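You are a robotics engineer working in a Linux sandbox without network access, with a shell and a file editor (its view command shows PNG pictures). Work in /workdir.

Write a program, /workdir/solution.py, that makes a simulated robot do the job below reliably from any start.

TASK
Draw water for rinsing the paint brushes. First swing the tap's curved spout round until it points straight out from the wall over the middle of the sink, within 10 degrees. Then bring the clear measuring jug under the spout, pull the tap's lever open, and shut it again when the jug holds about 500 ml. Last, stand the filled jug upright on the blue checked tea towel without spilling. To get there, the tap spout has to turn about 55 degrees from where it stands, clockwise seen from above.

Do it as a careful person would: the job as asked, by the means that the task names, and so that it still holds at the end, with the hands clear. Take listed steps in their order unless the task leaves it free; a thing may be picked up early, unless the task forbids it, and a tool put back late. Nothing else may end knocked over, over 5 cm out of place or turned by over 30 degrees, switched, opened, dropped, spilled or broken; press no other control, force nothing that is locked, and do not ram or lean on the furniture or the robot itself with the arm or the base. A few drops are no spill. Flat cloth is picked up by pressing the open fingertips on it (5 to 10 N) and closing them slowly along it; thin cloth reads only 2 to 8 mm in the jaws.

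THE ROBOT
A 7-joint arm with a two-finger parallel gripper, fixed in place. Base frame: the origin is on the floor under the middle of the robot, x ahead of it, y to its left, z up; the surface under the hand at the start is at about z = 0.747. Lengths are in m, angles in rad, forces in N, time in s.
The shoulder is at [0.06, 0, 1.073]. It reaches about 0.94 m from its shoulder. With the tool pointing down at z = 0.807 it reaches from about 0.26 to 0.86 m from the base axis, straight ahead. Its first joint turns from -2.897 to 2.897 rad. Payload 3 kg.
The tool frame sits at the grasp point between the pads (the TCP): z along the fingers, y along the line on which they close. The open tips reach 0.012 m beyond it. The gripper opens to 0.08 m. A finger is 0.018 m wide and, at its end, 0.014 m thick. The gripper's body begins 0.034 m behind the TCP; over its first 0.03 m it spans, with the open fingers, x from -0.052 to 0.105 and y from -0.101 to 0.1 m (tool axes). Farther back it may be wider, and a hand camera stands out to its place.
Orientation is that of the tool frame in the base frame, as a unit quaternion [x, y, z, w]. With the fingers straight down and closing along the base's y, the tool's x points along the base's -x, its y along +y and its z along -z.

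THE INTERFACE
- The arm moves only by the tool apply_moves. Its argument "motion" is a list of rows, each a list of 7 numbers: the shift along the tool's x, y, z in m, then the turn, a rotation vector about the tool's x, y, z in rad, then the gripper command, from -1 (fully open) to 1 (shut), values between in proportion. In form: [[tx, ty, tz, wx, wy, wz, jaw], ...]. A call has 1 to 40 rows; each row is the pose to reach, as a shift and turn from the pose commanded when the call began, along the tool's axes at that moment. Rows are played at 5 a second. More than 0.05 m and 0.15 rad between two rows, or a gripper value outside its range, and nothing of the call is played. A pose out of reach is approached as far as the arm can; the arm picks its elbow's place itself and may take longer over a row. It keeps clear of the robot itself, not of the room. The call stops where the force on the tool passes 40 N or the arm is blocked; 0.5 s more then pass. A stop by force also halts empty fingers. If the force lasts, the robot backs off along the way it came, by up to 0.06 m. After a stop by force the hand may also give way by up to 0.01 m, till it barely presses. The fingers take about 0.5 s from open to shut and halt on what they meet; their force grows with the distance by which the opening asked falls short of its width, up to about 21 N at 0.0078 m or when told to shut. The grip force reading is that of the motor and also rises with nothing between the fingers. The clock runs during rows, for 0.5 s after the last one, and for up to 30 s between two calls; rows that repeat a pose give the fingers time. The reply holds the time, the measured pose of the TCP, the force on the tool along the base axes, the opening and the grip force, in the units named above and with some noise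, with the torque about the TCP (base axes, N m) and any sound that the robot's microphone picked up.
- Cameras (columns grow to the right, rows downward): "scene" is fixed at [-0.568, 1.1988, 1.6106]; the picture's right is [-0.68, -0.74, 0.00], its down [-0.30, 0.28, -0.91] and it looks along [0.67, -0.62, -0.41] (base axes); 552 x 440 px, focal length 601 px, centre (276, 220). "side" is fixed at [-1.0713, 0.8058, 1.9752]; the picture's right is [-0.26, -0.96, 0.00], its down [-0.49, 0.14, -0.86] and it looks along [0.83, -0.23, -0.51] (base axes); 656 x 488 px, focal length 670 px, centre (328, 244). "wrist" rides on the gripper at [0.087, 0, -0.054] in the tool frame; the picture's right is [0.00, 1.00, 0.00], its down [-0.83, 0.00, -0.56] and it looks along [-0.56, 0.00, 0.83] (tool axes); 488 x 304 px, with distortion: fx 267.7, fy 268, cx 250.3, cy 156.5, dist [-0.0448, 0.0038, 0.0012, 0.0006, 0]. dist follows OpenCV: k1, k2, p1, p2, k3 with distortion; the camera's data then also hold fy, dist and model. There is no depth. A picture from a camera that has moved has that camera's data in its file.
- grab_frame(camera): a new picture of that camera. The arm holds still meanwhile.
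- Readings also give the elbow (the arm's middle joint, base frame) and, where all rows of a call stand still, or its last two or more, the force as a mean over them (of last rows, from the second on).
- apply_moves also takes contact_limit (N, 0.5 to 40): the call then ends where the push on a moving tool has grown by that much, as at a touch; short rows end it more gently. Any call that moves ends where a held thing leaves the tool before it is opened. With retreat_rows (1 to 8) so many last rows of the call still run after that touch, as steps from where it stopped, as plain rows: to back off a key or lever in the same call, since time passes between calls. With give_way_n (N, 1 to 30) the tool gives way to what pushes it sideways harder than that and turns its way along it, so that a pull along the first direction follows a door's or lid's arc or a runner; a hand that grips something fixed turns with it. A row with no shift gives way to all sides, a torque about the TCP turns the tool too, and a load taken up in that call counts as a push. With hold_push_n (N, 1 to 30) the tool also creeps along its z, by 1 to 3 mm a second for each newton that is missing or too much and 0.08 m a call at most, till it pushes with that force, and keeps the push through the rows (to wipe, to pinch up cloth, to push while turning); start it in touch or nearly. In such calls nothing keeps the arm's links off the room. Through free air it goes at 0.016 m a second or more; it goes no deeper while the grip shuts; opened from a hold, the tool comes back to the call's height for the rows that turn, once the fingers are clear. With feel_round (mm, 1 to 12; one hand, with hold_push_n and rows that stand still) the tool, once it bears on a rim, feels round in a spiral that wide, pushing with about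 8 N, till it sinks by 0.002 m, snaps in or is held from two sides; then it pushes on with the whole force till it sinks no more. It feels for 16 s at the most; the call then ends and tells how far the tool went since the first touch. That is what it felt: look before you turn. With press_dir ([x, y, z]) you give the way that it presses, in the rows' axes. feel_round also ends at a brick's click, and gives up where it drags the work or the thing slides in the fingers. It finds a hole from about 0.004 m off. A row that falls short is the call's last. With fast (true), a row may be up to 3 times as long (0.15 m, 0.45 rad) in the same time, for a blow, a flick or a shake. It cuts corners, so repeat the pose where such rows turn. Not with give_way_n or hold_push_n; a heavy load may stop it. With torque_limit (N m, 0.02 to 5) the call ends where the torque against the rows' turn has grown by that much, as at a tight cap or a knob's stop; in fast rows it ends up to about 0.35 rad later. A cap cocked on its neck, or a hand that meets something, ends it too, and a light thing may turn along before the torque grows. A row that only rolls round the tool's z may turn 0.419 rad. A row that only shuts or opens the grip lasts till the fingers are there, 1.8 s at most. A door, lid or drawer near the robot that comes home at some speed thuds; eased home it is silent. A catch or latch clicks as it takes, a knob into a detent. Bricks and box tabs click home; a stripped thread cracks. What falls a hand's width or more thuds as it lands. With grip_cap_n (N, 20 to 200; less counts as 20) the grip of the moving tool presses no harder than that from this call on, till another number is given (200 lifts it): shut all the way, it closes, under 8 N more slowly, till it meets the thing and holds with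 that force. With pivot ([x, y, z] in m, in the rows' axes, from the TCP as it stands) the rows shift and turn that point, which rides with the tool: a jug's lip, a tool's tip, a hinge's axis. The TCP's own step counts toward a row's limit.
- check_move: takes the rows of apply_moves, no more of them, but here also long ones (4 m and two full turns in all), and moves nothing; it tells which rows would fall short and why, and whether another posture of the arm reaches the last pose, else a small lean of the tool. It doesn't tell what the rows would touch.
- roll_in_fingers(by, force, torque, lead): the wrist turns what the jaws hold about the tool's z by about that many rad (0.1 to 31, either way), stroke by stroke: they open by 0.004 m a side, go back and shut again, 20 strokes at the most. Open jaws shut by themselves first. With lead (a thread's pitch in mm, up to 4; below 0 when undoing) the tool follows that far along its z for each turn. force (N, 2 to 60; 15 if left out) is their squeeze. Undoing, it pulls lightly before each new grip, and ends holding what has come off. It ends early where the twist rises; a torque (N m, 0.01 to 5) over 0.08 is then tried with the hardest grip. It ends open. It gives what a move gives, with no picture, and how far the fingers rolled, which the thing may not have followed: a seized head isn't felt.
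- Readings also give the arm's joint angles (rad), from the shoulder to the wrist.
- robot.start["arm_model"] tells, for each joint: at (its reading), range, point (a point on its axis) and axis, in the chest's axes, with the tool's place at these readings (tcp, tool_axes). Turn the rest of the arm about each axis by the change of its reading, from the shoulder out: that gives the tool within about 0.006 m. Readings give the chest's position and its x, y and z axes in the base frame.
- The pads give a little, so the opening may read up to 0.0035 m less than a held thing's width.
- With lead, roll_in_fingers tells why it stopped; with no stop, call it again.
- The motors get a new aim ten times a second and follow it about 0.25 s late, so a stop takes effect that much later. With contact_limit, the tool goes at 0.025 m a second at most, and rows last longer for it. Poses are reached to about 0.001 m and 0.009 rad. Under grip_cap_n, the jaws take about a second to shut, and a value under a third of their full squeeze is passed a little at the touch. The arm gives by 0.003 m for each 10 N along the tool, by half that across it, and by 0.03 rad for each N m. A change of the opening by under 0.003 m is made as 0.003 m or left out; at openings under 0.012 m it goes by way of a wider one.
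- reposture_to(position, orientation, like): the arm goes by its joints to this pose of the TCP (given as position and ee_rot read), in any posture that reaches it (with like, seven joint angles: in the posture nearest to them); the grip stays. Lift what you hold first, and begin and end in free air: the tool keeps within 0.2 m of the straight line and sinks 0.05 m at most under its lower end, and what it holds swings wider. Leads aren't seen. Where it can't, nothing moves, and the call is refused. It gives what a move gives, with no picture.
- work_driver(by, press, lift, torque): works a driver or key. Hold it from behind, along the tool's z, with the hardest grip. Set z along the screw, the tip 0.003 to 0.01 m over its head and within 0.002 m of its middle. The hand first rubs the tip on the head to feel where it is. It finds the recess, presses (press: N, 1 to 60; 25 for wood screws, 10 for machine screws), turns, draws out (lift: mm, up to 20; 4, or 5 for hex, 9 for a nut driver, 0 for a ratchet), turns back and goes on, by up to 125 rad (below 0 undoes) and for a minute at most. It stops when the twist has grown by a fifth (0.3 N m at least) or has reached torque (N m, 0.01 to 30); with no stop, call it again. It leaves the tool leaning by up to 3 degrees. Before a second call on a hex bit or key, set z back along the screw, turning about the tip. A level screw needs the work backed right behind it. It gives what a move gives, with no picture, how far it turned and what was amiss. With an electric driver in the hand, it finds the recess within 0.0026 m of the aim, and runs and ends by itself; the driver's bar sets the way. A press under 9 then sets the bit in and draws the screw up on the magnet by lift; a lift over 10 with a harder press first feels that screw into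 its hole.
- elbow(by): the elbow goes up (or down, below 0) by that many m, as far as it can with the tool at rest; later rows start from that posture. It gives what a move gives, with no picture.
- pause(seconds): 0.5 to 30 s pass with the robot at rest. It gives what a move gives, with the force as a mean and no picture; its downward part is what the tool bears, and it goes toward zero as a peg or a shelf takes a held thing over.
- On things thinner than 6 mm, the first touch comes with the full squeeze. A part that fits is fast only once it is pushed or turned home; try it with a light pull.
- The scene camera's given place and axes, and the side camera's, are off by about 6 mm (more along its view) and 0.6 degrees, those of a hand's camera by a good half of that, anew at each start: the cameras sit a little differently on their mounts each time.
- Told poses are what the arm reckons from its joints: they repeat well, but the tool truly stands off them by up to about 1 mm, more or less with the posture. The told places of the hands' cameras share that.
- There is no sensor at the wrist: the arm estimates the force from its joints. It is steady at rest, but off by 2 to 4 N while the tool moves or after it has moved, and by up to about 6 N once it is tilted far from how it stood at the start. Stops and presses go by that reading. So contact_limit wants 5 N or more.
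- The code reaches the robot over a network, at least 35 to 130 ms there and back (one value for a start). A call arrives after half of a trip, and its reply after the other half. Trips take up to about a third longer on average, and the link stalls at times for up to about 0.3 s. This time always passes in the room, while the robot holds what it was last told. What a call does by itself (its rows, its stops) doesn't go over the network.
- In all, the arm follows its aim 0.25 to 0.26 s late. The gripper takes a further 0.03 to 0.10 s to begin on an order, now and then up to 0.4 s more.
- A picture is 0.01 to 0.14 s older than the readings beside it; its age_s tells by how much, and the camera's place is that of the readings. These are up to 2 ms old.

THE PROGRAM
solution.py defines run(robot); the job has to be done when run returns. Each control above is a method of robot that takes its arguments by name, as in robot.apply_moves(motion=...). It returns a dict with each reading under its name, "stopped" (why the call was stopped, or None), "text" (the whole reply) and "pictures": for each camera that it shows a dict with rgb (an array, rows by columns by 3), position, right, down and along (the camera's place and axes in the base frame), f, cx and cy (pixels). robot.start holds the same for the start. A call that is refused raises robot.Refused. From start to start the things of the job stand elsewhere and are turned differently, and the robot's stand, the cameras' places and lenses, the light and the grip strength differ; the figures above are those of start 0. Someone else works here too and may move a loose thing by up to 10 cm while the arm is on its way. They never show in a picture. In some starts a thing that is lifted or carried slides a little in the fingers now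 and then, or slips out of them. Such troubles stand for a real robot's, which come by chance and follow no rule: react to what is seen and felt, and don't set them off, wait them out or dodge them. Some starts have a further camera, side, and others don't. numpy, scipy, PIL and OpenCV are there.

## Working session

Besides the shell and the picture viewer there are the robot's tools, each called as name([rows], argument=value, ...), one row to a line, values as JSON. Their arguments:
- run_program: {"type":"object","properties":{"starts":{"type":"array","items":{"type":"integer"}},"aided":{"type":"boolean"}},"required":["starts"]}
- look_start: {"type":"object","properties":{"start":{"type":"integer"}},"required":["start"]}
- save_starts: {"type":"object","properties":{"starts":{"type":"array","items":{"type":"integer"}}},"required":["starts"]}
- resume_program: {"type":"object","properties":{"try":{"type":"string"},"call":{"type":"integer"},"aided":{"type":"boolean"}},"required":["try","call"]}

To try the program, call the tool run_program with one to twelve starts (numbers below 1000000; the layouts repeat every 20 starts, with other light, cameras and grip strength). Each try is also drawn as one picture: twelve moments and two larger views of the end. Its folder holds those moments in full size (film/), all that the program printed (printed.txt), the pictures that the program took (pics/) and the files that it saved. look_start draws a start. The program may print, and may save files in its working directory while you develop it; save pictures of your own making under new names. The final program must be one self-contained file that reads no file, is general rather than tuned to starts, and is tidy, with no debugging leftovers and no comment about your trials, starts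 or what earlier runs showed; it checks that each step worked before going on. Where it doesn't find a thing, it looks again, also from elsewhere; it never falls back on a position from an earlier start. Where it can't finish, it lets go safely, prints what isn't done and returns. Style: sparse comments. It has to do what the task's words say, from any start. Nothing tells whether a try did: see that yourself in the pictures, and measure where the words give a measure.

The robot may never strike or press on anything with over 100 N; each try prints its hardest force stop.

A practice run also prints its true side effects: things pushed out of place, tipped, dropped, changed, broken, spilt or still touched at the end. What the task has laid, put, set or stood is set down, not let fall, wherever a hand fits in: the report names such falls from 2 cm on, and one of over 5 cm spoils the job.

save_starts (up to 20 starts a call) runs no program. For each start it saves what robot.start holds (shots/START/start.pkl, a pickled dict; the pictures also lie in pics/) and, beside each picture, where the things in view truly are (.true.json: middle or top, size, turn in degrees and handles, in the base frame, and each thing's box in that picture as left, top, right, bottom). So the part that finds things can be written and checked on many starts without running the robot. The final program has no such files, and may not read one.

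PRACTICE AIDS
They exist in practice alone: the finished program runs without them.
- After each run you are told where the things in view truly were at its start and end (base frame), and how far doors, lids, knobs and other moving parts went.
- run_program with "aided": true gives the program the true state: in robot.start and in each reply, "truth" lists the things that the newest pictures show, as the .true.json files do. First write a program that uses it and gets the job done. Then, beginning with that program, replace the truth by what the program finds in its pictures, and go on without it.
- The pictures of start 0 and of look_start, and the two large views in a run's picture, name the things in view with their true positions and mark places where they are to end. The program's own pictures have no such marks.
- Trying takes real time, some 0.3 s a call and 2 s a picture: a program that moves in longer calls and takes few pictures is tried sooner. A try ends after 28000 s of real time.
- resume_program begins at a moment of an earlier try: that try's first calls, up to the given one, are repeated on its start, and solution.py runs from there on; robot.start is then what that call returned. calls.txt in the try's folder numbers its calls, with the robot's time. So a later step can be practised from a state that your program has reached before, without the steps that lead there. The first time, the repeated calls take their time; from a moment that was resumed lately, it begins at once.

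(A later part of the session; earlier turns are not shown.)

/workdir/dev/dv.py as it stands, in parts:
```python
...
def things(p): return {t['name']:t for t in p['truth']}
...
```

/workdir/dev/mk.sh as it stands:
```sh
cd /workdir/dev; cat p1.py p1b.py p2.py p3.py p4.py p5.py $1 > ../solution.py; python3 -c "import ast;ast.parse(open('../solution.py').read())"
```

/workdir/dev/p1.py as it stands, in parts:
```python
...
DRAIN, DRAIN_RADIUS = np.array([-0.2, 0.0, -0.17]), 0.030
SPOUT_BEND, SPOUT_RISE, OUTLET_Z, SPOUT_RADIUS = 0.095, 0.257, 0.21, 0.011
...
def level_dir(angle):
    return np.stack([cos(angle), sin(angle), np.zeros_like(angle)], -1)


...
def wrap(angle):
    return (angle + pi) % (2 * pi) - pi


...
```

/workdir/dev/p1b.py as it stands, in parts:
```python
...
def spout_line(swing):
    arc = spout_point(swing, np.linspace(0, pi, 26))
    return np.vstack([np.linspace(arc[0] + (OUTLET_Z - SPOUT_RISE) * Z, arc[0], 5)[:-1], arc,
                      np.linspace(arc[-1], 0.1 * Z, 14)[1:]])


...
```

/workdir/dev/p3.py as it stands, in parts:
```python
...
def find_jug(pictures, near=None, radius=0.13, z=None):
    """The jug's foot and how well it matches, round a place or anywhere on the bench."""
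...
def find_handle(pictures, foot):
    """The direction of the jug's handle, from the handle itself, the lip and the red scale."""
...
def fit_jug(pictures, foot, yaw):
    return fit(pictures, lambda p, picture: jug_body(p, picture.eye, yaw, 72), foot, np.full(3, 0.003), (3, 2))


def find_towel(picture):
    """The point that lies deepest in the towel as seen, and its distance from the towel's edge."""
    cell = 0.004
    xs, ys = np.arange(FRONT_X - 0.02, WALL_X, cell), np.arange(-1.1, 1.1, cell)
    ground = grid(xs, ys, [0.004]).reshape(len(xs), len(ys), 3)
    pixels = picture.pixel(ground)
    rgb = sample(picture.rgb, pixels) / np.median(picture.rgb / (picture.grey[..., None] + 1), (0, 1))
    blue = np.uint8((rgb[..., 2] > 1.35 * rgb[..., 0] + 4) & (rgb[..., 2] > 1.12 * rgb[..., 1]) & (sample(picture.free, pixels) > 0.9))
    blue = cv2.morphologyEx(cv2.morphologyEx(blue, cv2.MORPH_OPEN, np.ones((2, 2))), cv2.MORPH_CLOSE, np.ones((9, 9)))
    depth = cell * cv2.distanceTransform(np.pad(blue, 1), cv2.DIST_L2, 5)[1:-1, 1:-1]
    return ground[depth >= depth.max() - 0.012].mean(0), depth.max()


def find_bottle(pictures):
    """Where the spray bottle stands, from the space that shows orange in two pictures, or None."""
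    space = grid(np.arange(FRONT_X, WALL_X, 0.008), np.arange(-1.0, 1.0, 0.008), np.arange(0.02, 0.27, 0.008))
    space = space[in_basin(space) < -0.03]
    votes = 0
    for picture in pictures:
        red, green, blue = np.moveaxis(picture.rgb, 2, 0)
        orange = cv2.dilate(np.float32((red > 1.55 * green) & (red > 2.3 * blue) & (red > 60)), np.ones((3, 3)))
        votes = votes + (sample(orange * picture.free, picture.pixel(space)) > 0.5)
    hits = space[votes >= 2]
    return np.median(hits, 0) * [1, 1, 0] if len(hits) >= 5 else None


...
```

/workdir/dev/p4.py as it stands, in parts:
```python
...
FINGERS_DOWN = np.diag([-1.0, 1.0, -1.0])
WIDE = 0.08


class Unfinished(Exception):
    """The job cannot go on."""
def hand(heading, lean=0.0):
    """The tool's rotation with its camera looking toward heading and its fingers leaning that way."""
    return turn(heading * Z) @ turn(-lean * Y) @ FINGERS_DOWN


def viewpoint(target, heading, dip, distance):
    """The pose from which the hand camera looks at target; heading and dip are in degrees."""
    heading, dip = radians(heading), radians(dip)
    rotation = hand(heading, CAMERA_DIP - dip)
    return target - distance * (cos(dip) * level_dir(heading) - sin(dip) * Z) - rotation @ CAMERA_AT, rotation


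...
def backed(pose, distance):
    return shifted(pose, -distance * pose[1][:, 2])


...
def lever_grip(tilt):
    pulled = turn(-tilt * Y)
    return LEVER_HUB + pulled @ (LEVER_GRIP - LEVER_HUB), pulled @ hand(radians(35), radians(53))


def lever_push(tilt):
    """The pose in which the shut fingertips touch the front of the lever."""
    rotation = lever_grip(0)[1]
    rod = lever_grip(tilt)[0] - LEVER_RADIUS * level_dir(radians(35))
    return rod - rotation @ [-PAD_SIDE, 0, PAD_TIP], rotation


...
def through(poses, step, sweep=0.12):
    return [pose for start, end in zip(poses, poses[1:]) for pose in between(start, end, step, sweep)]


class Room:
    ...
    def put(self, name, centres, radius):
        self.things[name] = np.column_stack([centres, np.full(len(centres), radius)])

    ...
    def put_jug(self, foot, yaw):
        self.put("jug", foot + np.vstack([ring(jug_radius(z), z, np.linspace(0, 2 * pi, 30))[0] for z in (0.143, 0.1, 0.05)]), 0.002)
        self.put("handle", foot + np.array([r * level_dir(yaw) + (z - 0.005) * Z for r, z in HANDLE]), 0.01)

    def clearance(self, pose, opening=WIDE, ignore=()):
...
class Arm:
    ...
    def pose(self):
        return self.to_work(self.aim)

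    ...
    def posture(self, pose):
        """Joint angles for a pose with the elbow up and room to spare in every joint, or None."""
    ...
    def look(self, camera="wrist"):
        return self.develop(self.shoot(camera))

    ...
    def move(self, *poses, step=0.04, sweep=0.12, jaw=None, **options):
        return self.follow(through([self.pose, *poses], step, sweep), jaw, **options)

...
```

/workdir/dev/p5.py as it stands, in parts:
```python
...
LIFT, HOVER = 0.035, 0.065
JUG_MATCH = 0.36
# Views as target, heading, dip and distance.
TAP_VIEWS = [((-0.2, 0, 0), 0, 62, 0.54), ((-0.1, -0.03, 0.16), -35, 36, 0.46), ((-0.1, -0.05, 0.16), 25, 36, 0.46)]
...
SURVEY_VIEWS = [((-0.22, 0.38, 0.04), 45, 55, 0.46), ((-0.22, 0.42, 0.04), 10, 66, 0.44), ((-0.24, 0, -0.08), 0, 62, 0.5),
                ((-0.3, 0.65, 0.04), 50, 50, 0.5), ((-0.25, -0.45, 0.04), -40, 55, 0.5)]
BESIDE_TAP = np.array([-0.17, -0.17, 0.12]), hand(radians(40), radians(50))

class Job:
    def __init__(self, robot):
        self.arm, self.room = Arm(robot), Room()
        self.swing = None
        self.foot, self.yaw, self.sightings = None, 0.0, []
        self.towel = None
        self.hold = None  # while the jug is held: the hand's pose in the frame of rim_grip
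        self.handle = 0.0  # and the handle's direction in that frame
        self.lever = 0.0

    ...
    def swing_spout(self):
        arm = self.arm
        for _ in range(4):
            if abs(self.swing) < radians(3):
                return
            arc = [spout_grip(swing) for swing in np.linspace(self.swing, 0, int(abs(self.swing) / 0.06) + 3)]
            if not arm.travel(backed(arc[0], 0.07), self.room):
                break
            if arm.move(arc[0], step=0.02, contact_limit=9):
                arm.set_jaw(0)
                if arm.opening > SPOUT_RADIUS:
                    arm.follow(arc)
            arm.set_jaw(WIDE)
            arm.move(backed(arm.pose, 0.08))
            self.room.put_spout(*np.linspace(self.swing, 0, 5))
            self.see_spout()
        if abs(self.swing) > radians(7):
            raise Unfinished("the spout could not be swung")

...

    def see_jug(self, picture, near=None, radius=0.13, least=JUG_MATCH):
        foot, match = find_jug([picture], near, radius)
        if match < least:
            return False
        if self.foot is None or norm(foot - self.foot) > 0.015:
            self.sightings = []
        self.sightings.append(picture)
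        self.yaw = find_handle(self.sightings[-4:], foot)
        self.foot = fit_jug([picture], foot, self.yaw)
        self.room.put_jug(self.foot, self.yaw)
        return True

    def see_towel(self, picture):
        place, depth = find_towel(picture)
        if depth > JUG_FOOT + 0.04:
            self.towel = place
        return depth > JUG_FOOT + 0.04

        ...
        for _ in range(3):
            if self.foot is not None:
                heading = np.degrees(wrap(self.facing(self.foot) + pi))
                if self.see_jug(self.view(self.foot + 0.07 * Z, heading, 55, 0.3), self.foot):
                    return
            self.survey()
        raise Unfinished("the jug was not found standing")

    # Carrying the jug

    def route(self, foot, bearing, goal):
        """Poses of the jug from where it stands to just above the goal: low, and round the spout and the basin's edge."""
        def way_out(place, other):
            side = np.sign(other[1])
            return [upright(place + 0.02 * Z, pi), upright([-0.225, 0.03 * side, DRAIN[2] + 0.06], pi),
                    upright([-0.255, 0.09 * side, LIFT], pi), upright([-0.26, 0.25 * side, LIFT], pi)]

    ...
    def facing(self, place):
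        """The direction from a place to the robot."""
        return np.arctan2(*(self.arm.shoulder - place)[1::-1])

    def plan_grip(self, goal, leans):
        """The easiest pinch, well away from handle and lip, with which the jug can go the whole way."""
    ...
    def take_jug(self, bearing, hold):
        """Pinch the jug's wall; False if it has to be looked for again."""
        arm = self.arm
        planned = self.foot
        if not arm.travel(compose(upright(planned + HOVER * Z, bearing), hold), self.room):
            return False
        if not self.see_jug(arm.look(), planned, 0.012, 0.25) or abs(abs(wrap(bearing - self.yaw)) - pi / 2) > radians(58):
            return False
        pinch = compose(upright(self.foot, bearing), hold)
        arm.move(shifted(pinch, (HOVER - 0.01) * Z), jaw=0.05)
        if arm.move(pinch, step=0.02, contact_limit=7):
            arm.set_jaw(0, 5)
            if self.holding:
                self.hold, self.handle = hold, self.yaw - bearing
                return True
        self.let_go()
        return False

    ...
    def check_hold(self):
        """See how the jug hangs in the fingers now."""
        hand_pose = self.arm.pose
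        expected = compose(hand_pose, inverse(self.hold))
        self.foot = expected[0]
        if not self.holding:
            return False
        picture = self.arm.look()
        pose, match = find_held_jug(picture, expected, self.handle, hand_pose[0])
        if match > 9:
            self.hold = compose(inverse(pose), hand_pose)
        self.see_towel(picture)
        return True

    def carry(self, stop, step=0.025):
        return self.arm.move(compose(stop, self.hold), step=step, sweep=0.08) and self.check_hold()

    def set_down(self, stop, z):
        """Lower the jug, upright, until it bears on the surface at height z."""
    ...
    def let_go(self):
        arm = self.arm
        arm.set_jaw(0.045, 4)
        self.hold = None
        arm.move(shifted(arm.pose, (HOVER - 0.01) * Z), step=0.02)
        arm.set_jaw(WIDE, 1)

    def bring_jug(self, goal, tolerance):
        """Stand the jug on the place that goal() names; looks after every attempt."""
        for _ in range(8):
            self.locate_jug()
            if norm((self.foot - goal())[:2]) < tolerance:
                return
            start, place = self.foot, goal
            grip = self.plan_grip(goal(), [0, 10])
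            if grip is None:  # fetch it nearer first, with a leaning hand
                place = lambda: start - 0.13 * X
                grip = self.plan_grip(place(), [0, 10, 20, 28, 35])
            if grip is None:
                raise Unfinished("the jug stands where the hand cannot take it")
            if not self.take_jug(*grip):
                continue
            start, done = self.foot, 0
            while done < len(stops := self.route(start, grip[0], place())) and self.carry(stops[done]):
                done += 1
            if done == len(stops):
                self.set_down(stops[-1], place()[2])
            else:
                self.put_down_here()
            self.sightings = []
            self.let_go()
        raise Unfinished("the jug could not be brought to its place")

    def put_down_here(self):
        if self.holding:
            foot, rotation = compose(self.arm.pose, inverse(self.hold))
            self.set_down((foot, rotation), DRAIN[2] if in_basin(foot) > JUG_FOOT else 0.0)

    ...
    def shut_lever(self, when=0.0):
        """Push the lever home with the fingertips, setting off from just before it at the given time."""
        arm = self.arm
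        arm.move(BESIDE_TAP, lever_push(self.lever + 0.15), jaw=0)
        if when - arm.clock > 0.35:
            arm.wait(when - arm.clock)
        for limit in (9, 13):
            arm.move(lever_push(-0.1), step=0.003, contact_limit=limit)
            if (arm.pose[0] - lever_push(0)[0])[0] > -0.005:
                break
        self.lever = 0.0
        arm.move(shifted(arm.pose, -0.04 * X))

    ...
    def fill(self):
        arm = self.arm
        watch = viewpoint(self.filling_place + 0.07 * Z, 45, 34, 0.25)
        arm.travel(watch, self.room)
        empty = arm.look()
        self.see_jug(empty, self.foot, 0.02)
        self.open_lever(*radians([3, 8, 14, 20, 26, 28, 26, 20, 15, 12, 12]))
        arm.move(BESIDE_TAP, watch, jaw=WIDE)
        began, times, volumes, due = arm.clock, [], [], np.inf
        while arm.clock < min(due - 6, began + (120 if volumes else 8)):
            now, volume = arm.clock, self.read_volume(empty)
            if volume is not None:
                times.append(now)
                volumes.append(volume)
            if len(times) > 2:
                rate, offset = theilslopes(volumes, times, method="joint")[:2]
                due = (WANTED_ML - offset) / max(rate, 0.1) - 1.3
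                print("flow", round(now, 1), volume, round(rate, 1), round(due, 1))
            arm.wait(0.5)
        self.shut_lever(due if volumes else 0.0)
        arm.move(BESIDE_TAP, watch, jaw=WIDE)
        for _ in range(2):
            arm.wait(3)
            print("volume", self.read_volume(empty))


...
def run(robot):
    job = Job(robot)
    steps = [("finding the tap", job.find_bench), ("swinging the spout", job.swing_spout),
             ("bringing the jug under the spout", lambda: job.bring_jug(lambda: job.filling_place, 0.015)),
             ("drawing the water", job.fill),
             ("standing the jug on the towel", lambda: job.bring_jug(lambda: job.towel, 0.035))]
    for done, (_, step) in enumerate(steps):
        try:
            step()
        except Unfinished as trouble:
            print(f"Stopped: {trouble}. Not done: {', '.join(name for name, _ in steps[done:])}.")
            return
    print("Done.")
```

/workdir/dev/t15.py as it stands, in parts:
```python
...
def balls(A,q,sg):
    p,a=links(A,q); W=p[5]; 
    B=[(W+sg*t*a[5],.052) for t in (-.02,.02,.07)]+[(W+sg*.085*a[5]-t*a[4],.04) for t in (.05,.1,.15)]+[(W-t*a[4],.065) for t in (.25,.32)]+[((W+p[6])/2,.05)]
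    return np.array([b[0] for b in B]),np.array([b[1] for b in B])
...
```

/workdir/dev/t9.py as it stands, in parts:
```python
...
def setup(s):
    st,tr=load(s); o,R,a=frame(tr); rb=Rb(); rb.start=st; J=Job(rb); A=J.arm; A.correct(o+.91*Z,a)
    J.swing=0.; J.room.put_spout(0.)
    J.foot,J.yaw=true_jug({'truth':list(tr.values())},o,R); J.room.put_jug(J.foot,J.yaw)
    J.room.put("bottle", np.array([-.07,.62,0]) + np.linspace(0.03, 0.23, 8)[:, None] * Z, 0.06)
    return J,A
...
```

```bash
cd /workdir/dev; python3 - <<'EOF'
s=open('p3.py').read()
a=s.index('    blue = cv2.morphologyEx(cv2.morph'); b=s.index('def find_bottle')
s=s[:a]+'''    blue = cv2.morphologyEx(cv2.morphologyEx(blue, cv2.MORPH_OPEN, np.ones((2, 2))), cv2.MORPH_CLOSE, np.ones((7, 7)))
    patches = cv2.findContours(blue, cv2.RETR_EXTERNAL, cv2.CHAIN_APPROX_SIMPLE)[0]
    if not patches:
        return None, 0.0
    cloth = cv2.fillConvexPoly(np.zeros_like(blue), cv2.convexHull(max(patches, key=cv2.contourArea)), 1) > 0
    return ground[cloth].mean(0), cloth.sum() * cell ** 2


'''+s[b:]
s=s.replace('"""The point that lies deepest in the towel as seen, and its distance from the towel\'s edge."""','"""The middle and the area of the towel, as far as it shows."""')
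open('p3.py','w').write(s)

s=open('p4.py').read()
s=s.replace("pulled @ hand(radians(35), radians(53))","pulled @ hand(LEVER_HEADING, radians(68))").replace("level_dir(radians(35))","level_dir(LEVER_HEADING)").replace("WIDE = 0.08\n","WIDE = 0.08\nLEVER_HEADING = radians(42)\n")
open('p4.py','w').write(s)

s=open('p5.py').read()
s=s.replace("hand(radians(40), radians(50))","hand(LEVER_HEADING, radians(60))")
a=s.index('    def see_jug('); b=s.index('    # Carrying the jug')
s=s[:a]+'''    def see_jug(self, picture, near=None):
        """Take the jug's place from a picture; a weaker match will do right where it is expected."""
        foot, match = find_jug([picture], near)
        expected = near is not None and foot is not None and norm(foot - near) < 0.015
        if match < (0.22 if expected else 0.38):
            return False
        if self.foot is None or norm(foot - self.foot) > 0.015:
            self.sightings = []
        self.sightings.append(picture)
        self.yaw = find_handle(self.sightings[-4:], foot)
        self.foot = fit_jug([picture], foot, self.yaw)
        self.room.put_jug(self.foot, self.yaw)
        return True

    def survey(self):
        pictures, found = [], False
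        for view in SURVEY_VIEWS:
            pictures.append(self.view(*view))
            found = self.see_jug(pictures[-1]) or found
            bottle = find_bottle(pictures[-2:])
            if bottle is not None:
                self.room.put("bottle", bottle + np.linspace(0.03, 0.23, 8)[:, None] * Z, 0.06)
            if found and len(pictures) > 1:
                return
        raise Unfinished("the jug was not found standing")

    def view_of(self, place, dip, distance):
        return self.view(place, np.degrees(wrap(self.facing(place) + pi)), dip, distance)

    def locate_jug(self):
        """Look closely where the jug was last, and all round if it is not there."""
        for _ in range(3):
            if self.foot is not None and self.see_jug(self.view_of(self.foot + 0.07 * Z, 55, 0.3), self.foot):
                return
            self.survey()
        raise Unfinished("the jug was not found standing")

    def locate_towel(self):
        """The towel's middle, from a picture that shows nearly all of it."""
        best = (None, 0.0)
        for view in SURVEY_VIEWS:
            seen = find_towel(self.view(*view))
            if 0.005 < seen[1] < 0.9 * TOWEL_AREA:
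                seen = find_towel(self.view_of(seen[0], 58, 0.5))
            best = max(best, seen, key=lambda item: item[1])
            if best[1] > 0.8 * TOWEL_AREA:
                break
        if best[1] < 0.4 * TOWEL_AREA:
            raise Unfinished("the towel was not found")
        return best[0]

'''+s[b:]
s=s.replace("        self.towel = None\n","").replace("        self.see_towel(picture)\n","").replace("JUG_MATCH = 0.36\n","TOWEL_AREA = 0.33 * 0.23\n")
s=s.replace('''        if not self.see_jug(arm.look(), planned, 0.012, 0.25) or abs(abs(wrap(bearing - self.yaw)) - pi / 2) > radians(58):
''','''        if (not self.see_jug(arm.look(), planned) or norm(self.foot - planned) > 0.015
                or abs(abs(wrap(bearing - self.yaw)) - pi / 2) > radians(58)):
''')
a=s.index('    def bring_jug('); b=s.index('    def put_down_here')
s=s[:a]+'''    def bring_jug(self, find_place, tolerance):
        """Stand the jug on a place, looking for both anew before and after every attempt."""
        for _ in range(8):
            goal = find_place()
            self.locate_jug()
            if norm((self.foot - goal)[:2]) < tolerance:
                return
            grip = self.plan_grip(goal, [0, 10])
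            if grip is None:  # fetch it nearer first, with a leaning hand
                goal = self.foot - 0.13 * X
                grip = self.plan_grip(goal, [0, 10, 20, 28, 35])
            if grip is None:
                raise Unfinished("the jug stands where the hand cannot take it")
            if not self.take_jug(*grip):
                continue
            stops = self.route(self.foot, grip[0], goal)
            if all(self.carry(stop) for stop in stops):
                self.set_down(stops[-1], goal[2])
            else:
                self.put_down_here()
            self.sightings = []
            self.let_go()
        raise Unfinished("the jug could not be brought to its place")

'''+s[b:]
s=s.replace("lambda: job.bring_jug(lambda: job.towel, 0.035)","lambda: job.bring_jug(job.locate_towel, 0.04)")
s=s.replace("self.see_jug(empty, self.foot, 0.02)","self.see_jug(empty, self.foot)").replace("max(rate, 0.1) - 1.3","max(rate, 0.1) - 2.7")
s=s.replace('''        for limit in (9, 13):
            arm.move(lever_push(-0.1), step=0.003, contact_limit=limit)
            if (arm.pose[0] - lever_push(0)[0])[0] > -0.005:
                break
''','''        for _ in range(4):
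            before = arm.pose[0]
            arm.move(lever_push(-0.1), step=0.003, contact_limit=9)
            if norm(arm.pose[0] - before) < 0.002:
                break
''')
s=s.replace("min(due - 6,","min(due - 4.5,")
open('p5.py','w').write(s)
EOF
cat > t16.py <<'EOF'
from t15 import *
sp=spout_line(0.); stream=np.linspace([-.19,0,.21],[-.19,0,-.03],15)
for s in (0,10,16,7):
    J,A=setup(s); J.room.things.pop('handle'); J.room.put_jug(DRAIN,radians(270)); J.room.put('spout',np.vstack([sp,stream]),SPOUT_RADIUS)
    watch=viewpoint(J.filling_place + 0.07 * Z, 45, 34, 0.25)
    for path in ([watch,BESIDE_TAP,backed(lever_grip(0),.05),lever_grip(0),lever_grip(.49)],[BESIDE_TAP,lever_push(.36),lever_push(-.05)]):
        o=[]
        for p in through(path,.04):
            q=A.posture(p); C,r=balls(A,q,1); o.append((J.room.clearance(p,.04)*1e3,(norm(C[:,None]-np.vstack([sp,stream]),axis=2)-r[:,None]-.011).min()*1e3))
        print(s,np.array(o).T.round().astype(int))
EOF
python3 t16.py; sh mk.sh rec.py
```

```text
0 [[ 47  41  28  31  36  42  44  47  56  54  58  51  34  17  22  29  34  28  23  21]
 [ 85  85  98 121 148 176 182 169 144 122 105  96  78  61  61  62  66  73  75  76]]
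0 [[ 44  45  40  40  42  42  25]
 [167 137 110  87  78  75  72]]
10 [[ 47  41  28  31  36  42  44  47  56  54  58  51  34  17  22  29  34  28  23  21]
 [ 92  89 100 122 148 176 182 169 144 122 105  96  78  60  60  62  67  73  76  77]]
10 [[ 44  45  40  40  42  42  25]
 [167 137 110  87  78  74  72]]
16 [[ 47  41  28  31  36  42  44  47  56  54  58  51  34  17  22  29  34  28  23  21]
 [ 87  88 101 123 148 175 183 169 144 122 102  91  73  57  61  63  66  70  71  72]]
16 [[ 44  45  40  40  42  42  25]
 [167 138 110  87  75  71  69]]
7 [[ 47  41  28  31  36  42  44  47  56  54  58  51  34  17  22  29  34  28  23  21]
 [ 66  74  94 120 149 175 182 168 144 122 105  96  77  60  60  62  67  73  75  75]]
7 [[ 44  45  40  40  42  42  25]
 [167 137 110  88  78  74  72]]
```

run_program(starts=[1,2,3,4,5,7,8,9,10,11,12,13], aided=true)

```text
start 1: the program ran to its end; ended at 166 s after 109 calls; force stops 0; side effects: none; picture: runs/011_start1/film.png
truly, at the start (base frame, m): tap spout middle [0.67, 0.438, 1.182], turned to 55.0 degrees (shut 0.0, open 60.0); measuring jug middle [0.125, 0.546, 0.982], turned 139.0 degrees; tea towel middle [0.021, 0.655, 0.913], its own corners [[0.22, 0.692, 0.911], [0.215, 0.694, 0.913], [0.211, 0.689, 0.914], [0.208, 0.686, 0.916]], 26% lying open
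truly, at the end (base frame, m): tap spout middle [0.602, 0.459, 1.182], turned to 0.4 degrees (shut 0.0, open 60.0); measuring jug middle [0.008, 0.668, 0.986], turned 150.0 degrees; tea towel middle [0.021, 0.655, 0.913], its own corners [[0.22, 0.692, 0.911], [0.215, 0.694, 0.913], [0.211, 0.689, 0.914], [0.208, 0.686, 0.916]], 26% lying open; spray bottle trigger middle [0.194, 0.878, 1.135], turned to -0.0 degrees (shut 0.0, open 20.0); spray bottle middle [0.168, 0.904, 1.045], turned 135.0 degrees
truly, parts that move: tap spout turns from 0 (shut) to 60 (open) degrees: 55 at the start, 0.4 to 55 on the way, 0.4 at the end; tap lever turns from 0 (shut) to 40 (open) degrees: -0 at the start, -0 to 13.3 on the way, -0 at the end; spray bottle trigger turns from 0 (shut) to 20 (open) degrees: -0 at the start, -0 to -0 on the way, -0 at the end
1] op50.1 q-0.0
#89 137.1 take_jug apply p[-259   -3  -52] F[ 0 -1  2] op50.1 q0.0
#90 138.9 take_jug apply p[-259   -3  -52] F[ 0 -1  2] op3.0 q0.0
#91 139.8 carry apply p[-259   -3  -33] F[ 0  0 -5] op3.0 q0.0
#92   pic 29 bring_jug/carry/check_hold JUG [-204   -6 -153] yaw 56 tilt 1 spout 0.4 lever -0.0 towel [-350  548]
      = find_held_jug (array([-204.8,   -3.8, -150.3]), 'tilt', array([0.9, 0. ]), 0.34)
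#93 142.0 carry apply p[-282   30    8] F[ 1  0 -6] op3.0 q0.0
#94   pic 30 bring_jug/carry/check_hold JUG [-225   27 -110] yaw 56 tilt 0 spout 0.4 lever -0.0 towel [-350  548]
      = find_held_jug (array([-227.1,   29.2, -111.3]), 'tilt', array([0.7, 0.5]), 0.26)
#95 145.1 carry apply p[-313   91  153] F[ 1 -1 -6] op3.0 q0.1
#96   pic 31 bring_jug/carry/check_hold JUG [-256   87   35] yaw 56 tilt 0 spout 0.4 lever -0.0 towel [-350  548]
      = find_held_jug (array([-255.2,   89.4,   30.1]), 'tilt', array([0. , 0.5]), 0.23)
#97 148.3 carry apply p[-318  250  153] F[ 1 -1 -5] op3.0 q0.3
#98   pic 32 bring_jug/carry/check_hold JUG [-262  247   34] yaw 56 tilt 0 spout 0.4 lever -0.0 towel [-350  548]
      = find_held_jug (array([-261.1,  250.5,   36.9]), 'tilt', array([-0. , -0.4]), 0.27)
#99 152.6 carry apply p[-386  512  157] F[ 0 -1 -6] op3.0 q0.6
#100   pic 33 bring_jug/carry/check_hold JUG [-346  550   38] yaw 105 tilt 1 spout 0.4 towel [-350  548]
      = find_held_jug (array([-347.6,  553.6,   42.2]), 'tilt', array([-0.2, -0.4]), 0.23)
#101 154.3 set_down apply p[-386  512  157] F[ 0 -1 -6] op3.0 q0.6
#102 157.5 set_down apply p[-386  512  122] F[ 0  0 -4] op3.0 q0.6 STOP stopped in row 13: the force on the tool changed by as much as was asked; the commanded po
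#103 159.1 let_go apply p[-386  512  122] F[1 0 0] op45.0 q0.6
#104 160.6 let_go apply p[-385  512  176] F[1 0 0] op45.0 q0.6
#105 161.6 let_go apply p[-385  512  176] F[ 1 -1  0] op80.1 q0.6
#106 163.9 go_and_shoot repos p[-345  255  364] F[0 0 1] op80.1 q0.0
#107   pic 34 bring_jug/locate_towel/view/go_and_shoot JUG [-345  549    3] yaw 105 tilt 0 spout 0.4 towel [-350  548]
      = find_towel (array([-348.1,  554.9,    4. ]), 0.077)
#108 165.7 go_and_shoot repos p[-404  491  267] F[ 0 -1  1] op80.1 q0.2
#109   pic 35 bring_jug/locate_jug/view_of/view/go_and_shoot JUG [-345  549    3] yaw 105 tilt 0 spout 0.4 towel [-350  548]
      = find_jug (array([-346.3,  554.4,    3. ]), 0.42)
      = find_handle 102
      = fit_jug [-347.2  554.3    3. ]
Done.
FRAME ERR [ 2.4 -0.5  0.9] -0.05

start 2: the program ran to its end; ended at 163 s after 111 calls; force stops 0; side effects: none; picture: runs/011_start2/film.png
truly, at the start (base frame, m): tap spout middle [0.67, 0.438, 1.182], turned to 55.0 degrees (shut 0.0, open 60.0); measuring jug middle [0.315, 0.687, 0.982], turned -167.0 degrees; tea towel middle [0.021, 0.655, 0.913], its own corners [[0.22, 0.692, 0.911], [0.215, 0.694, 0.913], [0.211, 0.689, 0.914], [0.208, 0.686, 0.916]], 26% lying open
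truly, at the end (base frame, m): tap spout middle [0.602, 0.459, 1.182], turned to 0.5 degrees (shut 0.0, open 60.0); measuring jug middle [0.01, 0.654, 0.986], turned -143.0 degrees; tea towel middle [0.021, 0.655, 0.913], its own corners [[0.22, 0.692, 0.911], [0.215, 0.694, 0.913], [0.211, 0.689, 0.914], [0.208, 0.686, 0.916]], 26% lying open; spray bottle trigger middle [0.194, 0.878, 1.135], turned to -0.0 degrees (shut 0.0, open 20.0); spray bottle middle [0.168, 0.904, 1.045], turned 135.0 degrees
truly, parts that move: tap spout turns from 0 (shut) to 60 (open) degrees: 55 at the start, 0.5 to 55 on the way, 0.5 at the end; tap lever turns from 0 (shut) to 40 (open) degrees: -0 at the start, -0 to 12.8 on the way, -0 at the end; spray bottle trigger turns from 0 (shut) to 20 (open) degrees: -0 at the start, -0 to -0 on the way, -0 at the end
-0.0
#91 132.8 take_jug apply p[-257   -3  -52] F[0 0 0] op50.2 q-0.0
#92 134.5 take_jug apply p[-257   -3  -52] F[3 0 0] op3.0 q-0.0
#93 136.1 carry apply p[-257   -3  -32] F[ 0  0 -8] op3.0 q-0.0
#94   pic 31 bring_jug/carry/check_hold JUG [-196   -7 -151] yaw 124 tilt 0 spout 0.5 lever -0.0 towel [-350  548]
      = find_held_jug (array([-198.8,    0.1, -176.2]), 'tilt', array([ 0.3, -0.5]), 0.36)
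#95 138.1 carry apply p[-282   30    9] F[ 1  0 -8] op3.0 q0.0
#96   pic 32 bring_jug/carry/check_hold JUG [-221   27 -109] yaw 124 tilt 0 spout 0.5 lever -0.0 towel [-350  548]
      = find_held_jug (array([-224.6,   29.7, -110.5]), 'tilt', array([0.2, 0.4]), 0.19)
#97 141.8 carry apply p[-312   89  152] F[ 0 -1 -6] op3.0 q0.1
#98   pic 33 bring_jug/carry/check_hold JUG [-251   87   34] yaw 124 tilt 0 spout 0.5 lever -0.0 towel [-350  548]
      = find_held_jug (array([-254.6,   88.2,   33.4]), 'tilt', array([0.2, 1. ]), 0.25)
#99 145.0 carry apply p[-317  250  153] F[-2 -1 -8] op3.0 q0.3
#100   pic 34 bring_jug/carry/check_hold JUG [-257  246   35] yaw 124 tilt 0 spout 0.5 lever -0.0 towel [-350  548]
      = find_held_jug (array([-259.4,  250.2,   36.6]), 'tilt', array([-0.6, -0.4]), 0.26)
#101 149.2 carry apply p[-386  512  157] F[ 1  0 -8] op3.0 q0.6
#102   pic 35 bring_jug/carry/check_hold JUG [-343  553   39] yaw 172 tilt 0 spout 0.5 towel [-350  548]
      = find_held_jug (array([-346.9,  555.4,   39.9]), 'tilt', array([-0.1, -0.6]), 0.25)
#103 150.8 set_down apply p[-386  512  157] F[ 1  0 -8] op3.0 q0.6
#104 154.0 set_down apply p[-385  512  121] F[ 0 -1 -4] op3.0 q0.5 STOP stopped in row 14: the force on the tool changed by as much as was asked; the commanded po
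#105 155.6 let_go apply p[-385  512  121] F[ 1  0 -1] op44.8 q0.5
#106 157.0 let_go apply p[-386  512  176] F[-1  1  0] op44.8 q0.6
#107 157.9 let_go apply p[-386  512  176] F[0 1 0] op79.8 q0.6
#108 160.4 go_and_shoot repos p[-344  255  364] F[-2  0 -1] op79.8 q0.0
#109   pic 36 bring_jug/locate_towel/view/go_and_shoot JUG [-341  553    3] yaw 172 tilt 0 spout 0.5 towel [-350  548]
      = find_towel (array([-347.6,  554.7,    4. ]), 0.076)
#110 162.7 go_and_shoot repos p[-402  491  266] F[ 0 -1 -1] op79.8 q0.3
#111   pic 37 bring_jug/locate_jug/view_of/view/go_and_shoot JUG [-341  553    3] yaw 172 tilt 0 spout 0.5 towel [-350  548]
      = find_jug (array([-345.9,  555. ,    3. ]), 0.37)
      = find_handle 170
      = fit_jug [-346.   554.5    2.7]
Done.
FRAME ERR [ 3.7 -0.7  1.6] -0.01

start 3: the program ran to its end; ended at 49 s after 32 calls; force stops 0; side effects: none; picture: runs/011_start3/film.png
truly, at the start (base frame, m): tap spout middle [0.634, 0.473, 1.182], turned to 55.0 degrees (shut 0.0, open 60.0); measuring jug middle [0.133, 0.537, 0.982], turned 28.0 degrees; tea towel middle [-0.014, 0.69, 0.913], its own corners [[0.184, 0.728, 0.911], [0.18, 0.73, 0.913], [0.176, 0.724, 0.914], [0.172, 0.721, 0.916]], 26% lying open
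truly, at the end (base frame, m): tap spout middle [0.566, 0.495, 1.182], turned to 0.4 degrees (shut 0.0, open 60.0); measuring jug middle [0.133, 0.537, 0.982], turned 28.0 degrees; tea towel middle [-0.014, 0.69, 0.913], its own corners [[0.184, 0.728, 0.911], [0.18, 0.73, 0.913], [0.176, 0.724, 0.914], [0.172, 0.721, 0.916]], 26% lying open; spray bottle trigger middle [0.159, 0.913, 1.135], turned to -0.0 degrees (shut 0.0, open 20.0); spray bottle middle [0.133, 0.939, 1.045], turned 135.0 degrees
truly, parts that move: tap spout turns from 0 (shut) to 60 (open) degrees: 55 at the start, 0.3 to 55 on the way, 0.4 at the end; tap lever turns from 0 (shut) to 40 (open) degrees: -0 at the start, -0 to -0 on the way, -0 at the end; spray bottle trigger turns from 0 (shut) to 20 (open) degrees: -0 at the start, -0 to -0 on the way, -0 at the end
ray([-371.,  338.,    3.]), 0.58)
      = find_handle -14
      = fit_jug [-370.1  339.6    1.4]
      = find_bottle None
#19 32.5 go_and_shoot repos p[-322  402  374] F[-1 -1  0] op79.4 q0.0
#20   pic 7 bring_jug/locate_jug/survey/view/go_and_shoot JUG [-371  341    0] yaw -17 tilt 0 spout 0.4 towel [-350  548]
      = find_jug (array([-329.,  450.,    0.]), 0.41)
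      = find_handle 116
      = fit_jug [-330.1  452.3   -0.8]
      = find_bottle [-99. 584.   0.]
#21 35.6 go_and_shoot repos p[-390  394  262] F[ 1 -1  0] op79.4 q0.1
#22   pic 8 bring_jug/locate_jug/view_of/view/go_and_shoot JUG [-371  341    0] yaw -17 tilt 0 spout 0.4 towel [-350  548]
      = find_jug (array([-371.1,  340.3,    0. ]), 0.37)
#23 37.8 go_and_shoot repos p[-345  256  364] F[ 1 -1  0] op79.4 q0.0
#24   pic 9 bring_jug/locate_jug/survey/view/go_and_shoot JUG [-371  341    0] yaw -17 tilt 0 spout 0.4 towel [-350  548]
      = find_jug (array([-371.,  338.,    6.]), 0.61)
      = find_handle -14
      = fit_jug [-370.2  339.5    2.8]
      = find_bottle None
#25 41.2 go_and_shoot repos p[-322  402  373] F[-1 -1  1] op79.4 q0.1
#26   pic 10 bring_jug/locate_jug/survey/view/go_and_shoot JUG [-371  341    0] yaw -17 tilt 0 spout 0.4 towel [-350  548]
      = find_jug (array([-309.,  478.,    6.]), 0.38)
      = find_handle 130
      = fit_jug [-309.   479.8    1. ]
      = find_bottle [-99. 584.   0.]
#27 44.0 go_and_shoot repos p[-369  420  264] F[ 1 -1 -1] op79.4 q0.1
#28   pic 11 bring_jug/locate_jug/view_of/view/go_and_shoot JUG [-371  341    0] yaw -17 tilt 0 spout 0.4 towel [-350  548]
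      = find_jug (array([-440. ,  438.8,   -3. ]), 0.24)
#29 45.8 go_and_shoot repos p[-345  255  364] F[-1  1 -1] op79.4 q-0.0
#30   pic 12 bring_jug/locate_jug/survey/view/go_and_shoot JUG [-371  341    0] yaw -17 tilt 0 spout 0.4 towel [-350  548]
      = find_jug (array([-371.,  338.,    3.]), 0.61)
      = find_handle -14
      = fit_jug [-370.1  339.5    1.2]
      = find_bottle None
#31 48.5 go_and_shoot repos p[-321  402  373] F[ 0 -3  0] op79.4 q0.1
#32   pic 13 bring_jug/locate_jug/survey/view/go_and_shoot JUG [-371  341    0] yaw -17 tilt 0 spout 0.4 towel [-350  548]
      = find_jug (array([-335.,  480.,   -3.]), 0.41)
      = find_handle 118
      = fit_jug [-334.6  481.2   -5. ]
      = find_bottle [-99. 584.   0.]
Stopped: the jug was not found standing. Not done: bringing the jug under the spout, drawing the water, standing the jug on the towel.
FRAME ERR [ 3.1 -0.5  1.2] 0.09

start 4: the program ran to its end; ended at 160 s after 106 calls; force stops 0; side effects: none; picture: runs/011_start4/film.png
truly, at the start (base frame, m): tap spout middle [0.705, 0.403, 1.182], turned to 55.0 degrees (shut 0.0, open 60.0); measuring jug middle [0.345, 0.654, 0.982], turned 138.0 degrees; tea towel middle [0.056, 0.62, 0.913], its own corners [[0.255, 0.657, 0.911], [0.25, 0.659, 0.913], [0.247, 0.654, 0.914], [0.243, 0.65, 0.916]], 26% lying open
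truly, at the end (base frame, m): tap spout middle [0.637, 0.424, 1.182], turned to 0.3 degrees (shut 0.0, open 60.0); measuring jug middle [0.039, 0.627, 0.986], turned 169.0 degrees; tea towel middle [0.056, 0.62, 0.913], its own corners [[0.255, 0.657, 0.911], [0.25, 0.659, 0.913], [0.247, 0.654, 0.914], [0.243, 0.65, 0.916]], 26% lying open; spray bottle trigger middle [0.23, 0.842, 1.135], turned to -0.0 degrees (shut 0.0, open 20.0); spray bottle middle [0.204, 0.868, 1.045], turned 135.0 degrees
truly, parts that move: tap spout turns from 0 (shut) to 60 (open) degrees: 55 at the start, 0.3 to 55 on the way, 0.3 at the end; tap lever turns from 0 (shut) to 40 (open) degrees: -0 at the start, -0 to 13 on the way, -0 at the end; spray bottle trigger turns from 0 (shut) to 20 (open) degrees: -0 at the start, -0 to -0 on the way, -0 at the end
 op50.2 q-0.0
#86 130.8 take_jug apply p[-260    4  -52] F[-1  1  1] op50.2 q-0.0
#87 132.6 take_jug apply p[-259    4  -52] F[0 0 2] op3.0 q-0.0
#88 133.6 carry apply p[-260    3  -32] F[-2  0 -7] op3.0 q-0.0
#89   pic 29 bring_jug/carry/check_hold JUG [-203    1 -153] yaw 79 tilt 1 spout 0.3 lever -0.0 towel [-350  549]
      = find_held_jug (array([-203.5,    9.5, -167.7]), 'tilt', array([0.2, 0.1]), 0.33)
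#90 135.8 carry apply p[-282   30    8] F[ 0  0 -7] op3.0 q0.0
#91   pic 30 bring_jug/carry/check_hold JUG [-225   28 -112] yaw 79 tilt 1 spout 0.3 lever -0.0 towel [-350  549]
      = find_held_jug (array([-222.9,   42.8, -104. ]), 'tilt', array([-2.4, -6.1]), 0.18)
#92 138.9 carry apply p[-312   90  153] F[ 0  1 -7] op3.0 q0.1
#93   pic 31 bring_jug/carry/check_hold JUG [-256   88   34] yaw 79 tilt 1 spout 0.3 lever -0.0 towel [-350  549]
      = find_held_jug (array([-257.4,   91.6,   26.5]), 'tilt', array([1.4, 0.9]), 0.23)
#94 142.2 carry apply p[-317  250  153] F[ 0  0 -7] op3.0 q0.3
#95   pic 32 bring_jug/carry/check_hold JUG [-260  249   33] yaw 79 tilt 1 spout 0.3 lever -0.0 towel [-350  549]
      = find_held_jug (array([-262.1,  252.6,   36. ]), 'tilt', array([ 0.9, -1.3]), 0.17)
#96 146.5 carry apply p[-389  514  157] F[-1 -1 -8] op3.0 q0.6
#97   pic 33 bring_jug/carry/check_hold JUG [-347  551   37] yaw 124 tilt 0 spout 0.3 towel [-350  549]
      = find_held_jug (array([-351.6,  554.1,   37.7]), 'tilt', array([0.9, 0.8]), 0.16)
#98 148.1 set_down apply p[-389  513  157] F[ 0  0 -7] op3.0 q0.6
#99 151.4 set_down apply p[-389  513  122] F[ 0  0 -4] op3.0 q0.6 STOP stopped in row 13: the force on the tool changed by as much as was asked; the commanded po
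#100 153.0 let_go apply p[-389  513  122] F[-1  0 -1] op45.2 q0.6
#101 154.4 let_go apply p[-390  513  178] F[ 1  1 -2] op45.2 q0.6
#102 155.4 let_go apply p[-389  513  176] F[ 1  1 -2] op80.2 q0.6
#103 157.8 go_and_shoot repos p[-345  255  365] F[-1  0  0] op80.2 q0.0
#104   pic 34 bring_jug/locate_towel/view/go_and_shoot JUG [-347  552    3] yaw 124 tilt 0 spout 0.3 towel [-350  549]
      = find_towel (array([-349.4,  554.1,    4. ]), 0.076)
#105 159.6 go_and_shoot repos p[-409  494  267] F[0 0 0] op80.2 q0.1
#106   pic 35 bring_jug/locate_jug/view_of/view/go_and_shoot JUG [-347  552    3] yaw 124 tilt 0 spout 0.3 towel [-350  549]
      = find_jug (array([-351.2,  555.2,    3. ]), 0.45)
      = find_handle 120
      = fit_jug [-351.4  554.7    3.1]
Done.
FRAME ERR [ 1.6 -0.3  0.6] 0.04

start 5: the program ran to its end; ended at 163 s after 112 calls; force stops 0; side effects: none; picture: runs/011_start5/film.png
truly, at the start (base frame, m): tap spout middle [0.67, 0.438, 1.182], turned to 55.0 degrees (shut 0.0, open 60.0); measuring jug middle [0.347, 0.73, 0.982], turned 59.0 degrees; tea towel middle [0.021, 0.655, 0.913], its own corners [[0.22, 0.692, 0.911], [0.215, 0.694, 0.913], [0.211, 0.689, 0.914], [0.208, 0.686, 0.916]], 26% lying open; tap lever middle [0.698, 0.473, 0.982], turned to -0.0 degrees (shut 0.0, open 40.0)
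truly, at the end (base frame, m): tap spout middle [0.602, 0.459, 1.182], turned to 0.4 degrees (shut 0.0, open 60.0); measuring jug middle [0.03, 0.674, 0.986], turned 49.0 degrees; tea towel middle [0.021, 0.655, 0.913], its own corners [[0.22, 0.692, 0.911], [0.215, 0.694, 0.913], [0.211, 0.689, 0.914], [0.208, 0.686, 0.916]], 26% lying open; spray bottle trigger middle [0.194, 0.878, 1.135], turned to -0.0 degrees (shut 0.0, open 20.0); spray bottle middle [0.168, 0.904, 1.045], turned 135.0 degrees
truly, parts that move: tap spout turns from 0 (shut) to 60 (open) degrees: 55 at the start, 0.4 to 55 on the way, 0.4 at the end; tap lever turns from 0 (shut) to 40 (open) degrees: -0 at the start, -0 to 12.9 on the way, -0 at the end; spray bottle trigger turns from 0 (shut) to 20 (open) degrees: -0 at the start, -0 to -0 on the way, -0 at the end
op49.5 q0.0
#92 135.2 take_jug apply p[-257   -3  -52] F[0 1 1] op49.5 q0.0
#93 137.1 take_jug apply p[-257   -3  -52] F[-2  3  1] op4.3 q0.0
#94 138.0 carry apply p[-258   -3  -33] F[-1  0 -8] op4.3 q0.0
#95   pic 31 bring_jug/carry/check_hold JUG [-202   -3 -153] yaw -46 tilt 1 spout 0.4 lever -0.0 towel [-350  548]
      = find_held_jug (array([-200. ,   -0.5, -175.1]), 'tilt', array([ 0. , -1.7]), 0.28)
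#96 140.0 carry apply p[-283   30    8] F[-1 -1 -9] op4.3 q0.0
#97   pic 32 bring_jug/carry/check_hold JUG [-226   30 -110] yaw -46 tilt 0 spout 0.4 lever -0.0 towel [-350  548]
      = find_held_jug (array([-225.1,   30.1, -111.9]), 'tilt', array([0.2, 0.8]), 0.22)
#98 143.1 carry apply p[-312   91  153] F[-1  0 -7] op4.3 q0.1
#99   pic 33 bring_jug/carry/check_hold JUG [-256   91   29] yaw -44 tilt 1 spout 0.4 lever -0.0 towel [-350  548]
      = find_held_jug (array([-255.2,   90.5,   28.4]), 'tilt', array([ 1.3, -0. ]), 0.25)
#100 146.2 carry apply p[-317  250  153] F[ 0 -1 -5] op4.3 q0.3
#101   pic 34 bring_jug/carry/check_hold JUG [-260  251   29] yaw -44 tilt 1 spout 0.4 lever -0.0 towel [-350  548]
      = find_held_jug (array([-251.6,  276.6,   19.9]), 'tilt', array([ -4.1, -10.1]), 0.27)
#102 150.4 carry apply p[-388  512  157] F[-1 -1 -5] op4.3 q0.6
#103   pic 35 bring_jug/carry/check_hold JUG [-347  553   33] yaw 4 tilt 1 spout 0.4 towel [-350  548]
      = find_held_jug (array([-350.3,  554. ,   38.5]), 'tilt', array([-0.1,  0.7]), 0.19)
#104 152.0 set_down apply p[-388  512  157] F[-1  0 -5] op4.3 q0.6
#105 155.1 set_down apply p[-387  512  125] F[ 0 -2 -4] op4.3 q0.6 STOP stopped in row 13: the force on the tool changed by as much as was asked; the commanded po
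#106 156.7 let_go apply p[-387  512  124] F[-1  0  2] op45.2 q0.6
#107 158.0 let_go apply p[-387  512  180] F[-1  0 -2] op45.2 q0.6
#108 159.0 let_go apply p[-387  512  180] F[-1  0 -2] op80.0 q0.6
#109 161.3 go_and_shoot repos p[-344  256  364] F[2 1 3] op80.0 q0.0
#110   pic 36 bring_jug/locate_towel/view/go_and_shoot JUG [-348  554    3] yaw 4 tilt 0 spout 0.4 towel [-350  548]
      = find_towel (array([-350. ,  554.2,    4. ]), 0.076)
#111 163.0 go_and_shoot repos p[-405  492  270] F[ 0 -2  0] op80.0 q0.3
#112   pic 37 bring_jug/locate_jug/view_of/view/go_and_shoot JUG [-348  554    3] yaw 4 tilt 0 spout 0.4 towel [-350  548]
      = find_jug (array([-348.,  555.,    3.]), 0.41)
      = find_handle 6
      = fit_jug [-348.4  554.2    2.9]
Done.
FRAME ERR [ 2.5 -2.1  1. ] 0.32

start 7: the program ran to its end; ended at 159 s after 109 calls; force stops 0; side effects: none; picture: runs/011_start7/film.png
truly, at the start (base frame, m): tap spout middle [0.733, -0.214, 1.182], turned to 55.0 degrees (shut 0.0, open 60.0); measuring jug middle [0.505, 0.232, 0.982], turned 107.0 degrees; tea towel middle [0.428, 0.398, 0.913], its own corners [[0.595, 0.284, 0.911], [0.593, 0.289, 0.913], [0.586, 0.288, 0.914], [0.582, 0.288, 0.916]], 26% lying open
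truly, at the end (base frame, m): tap spout middle [0.7, -0.15, 1.182], turned to 0.4 degrees (shut 0.0, open 60.0); measuring jug middle [0.423, 0.416, 0.986], turned 126.0 degrees; tea towel middle [0.428, 0.398, 0.913], its own corners [[0.595, 0.284, 0.911], [0.593, 0.289, 0.913], [0.586, 0.288, 0.914], [0.581, 0.288, 0.916]], 26% lying open; spray bottle trigger middle [0.708, 0.434, 1.135], turned to -0.0 degrees (shut 0.0, open 20.0); spray bottle middle [0.708, 0.47, 1.045], turned 90.0 degrees
truly, parts that move: tap spout turns from 0 (shut) to 60 (open) degrees: 55 at the start, 0.4 to 55 on the way, 0.4 at the end; tap lever turns from 0 (shut) to 40 (open) degrees: -0 at the start, -0 to 13 on the way, -0 at the end; spray bottle trigger turns from 0 (shut) to 20 (open) degrees: -0 at the start, -0 to -0 on the way, -0 at the end
y apply p[-260    1  -33] F[ 1  0 -6] op2.8 q-0.1
#91   pic 30 bring_jug/carry/check_hold JUG [-202   -3 -151] yaw 79 tilt 1 spout 0.4 lever -0.0 towel [-350  548]
      = find_held_jug (array([-204.3,    0.7, -154.8]), 'tilt', array([1.7, 0.9]), 0.33)
#92 133.7 carry apply p[-283   30    8] F[ 2  1 -9] op2.8 q-0.0
#93   pic 31 bring_jug/carry/check_hold JUG [-224   26 -110] yaw 79 tilt 0 spout 0.4 lever -0.0 towel [-350  548]
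      = find_held_jug (array([-226.1,   30.6, -111.2]), 'tilt', array([0.8, 0.1]), 0.24)
#94 136.7 carry apply p[-313   90  153] F[ 1  0 -9] op2.8 q0.1
#95   pic 32 bring_jug/carry/check_hold JUG [-255   86   36] yaw 79 tilt 0 spout 0.4 lever -0.0 towel [-350  548]
      = find_held_jug (array([-256. ,   89.7,   34.1]), 'tilt', array([0.2, 0.5]), 0.22)
#96 139.9 carry apply p[-317  250  152] F[ 1  0 -7] op2.8 q0.3
#97   pic 33 bring_jug/carry/check_hold JUG [-259  246   34] yaw 79 tilt 0 spout 0.4 lever -0.0 towel [-350  548]
      = find_held_jug (array([-261.6,  250.7,   34.1]), 'tilt', array([ 0.8, -0.1]), 0.25)
#98 144.4 carry apply p[-388  513  157] F[ 0  1 -9] op2.8 q0.6
#99   pic 34 bring_jug/carry/check_hold JUG [-345  551   40] yaw 126 tilt 0 spout 0.4 towel [-350  548]
      = find_held_jug (array([-349.3,  555.5,   41.2]), 'tilt', array([-0.8, -1.1]), 0.23)
#100 146.0 set_down apply p[-388  513  157] F[ 1  1 -9] op2.8 q0.6
#101 148.0 set_down apply p[-388  513  146] F[ 0 -1 -8] op2.8 q0.6 STOP stopped in row 7: the force on the tool changed by as much as was asked; the commanded pos
#102 150.6 set_down apply p[-388  513  121] F[ 1  0 -4] op2.8 q0.6 STOP stopped in row 10: the force on the tool changed by as much as was asked; the commanded po
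#103 152.2 let_go apply p[-388  513  121] F[1 1 0] op44.8 q0.6
#104 153.6 let_go apply p[-388  513  175] F[-1  1 -1] op44.8 q0.6
#105 154.5 let_go apply p[-388  513  175] F[-1  1 -1] op79.6 q0.6
#106 156.9 go_and_shoot repos p[-345  255  364] F[0 0 1] op79.6 q0.0
#107   pic 35 bring_jug/locate_towel/view/go_and_shoot JUG [-345  552    3] yaw 126 tilt 0 spout 0.4 towel [-350  548]
      = find_towel (array([-349.3,  555.2,    4. ]), 0.076)
#108 158.6 go_and_shoot repos p[-407  493  266] F[1 1 0] op79.6 q0.0
#109   pic 36 bring_jug/locate_jug/view_of/view/go_and_shoot JUG [-345  552    3] yaw 126 tilt 0 spout 0.4 towel [-350  548]
      = find_jug (array([-347.7,  560.5,   -3. ]), 0.46)
      = find_handle 122
      = fit_jug [-348.2  559.2   -1.1]
Done.
FRAME ERR [ 2.4 -0.2  1.6] 0.08

start 8: the program ran to its end; ended at 183 s after 130 calls; force stops 0; side effects: none; picture: runs/011_start8/film.png
truly, at the start (base frame, m): tap spout middle [0.67, 0.509, 1.182], turned to 55.0 degrees (shut 0.0, open 60.0); measuring jug middle [0.389, 0.814, 0.982], turned -12.0 degrees; tea towel middle [0.021, 0.726, 0.913], its own corners [[0.22, 0.763, 0.911], [0.215, 0.765, 0.913], [0.211, 0.76, 0.914], [0.208, 0.756, 0.916]], 26% lying open
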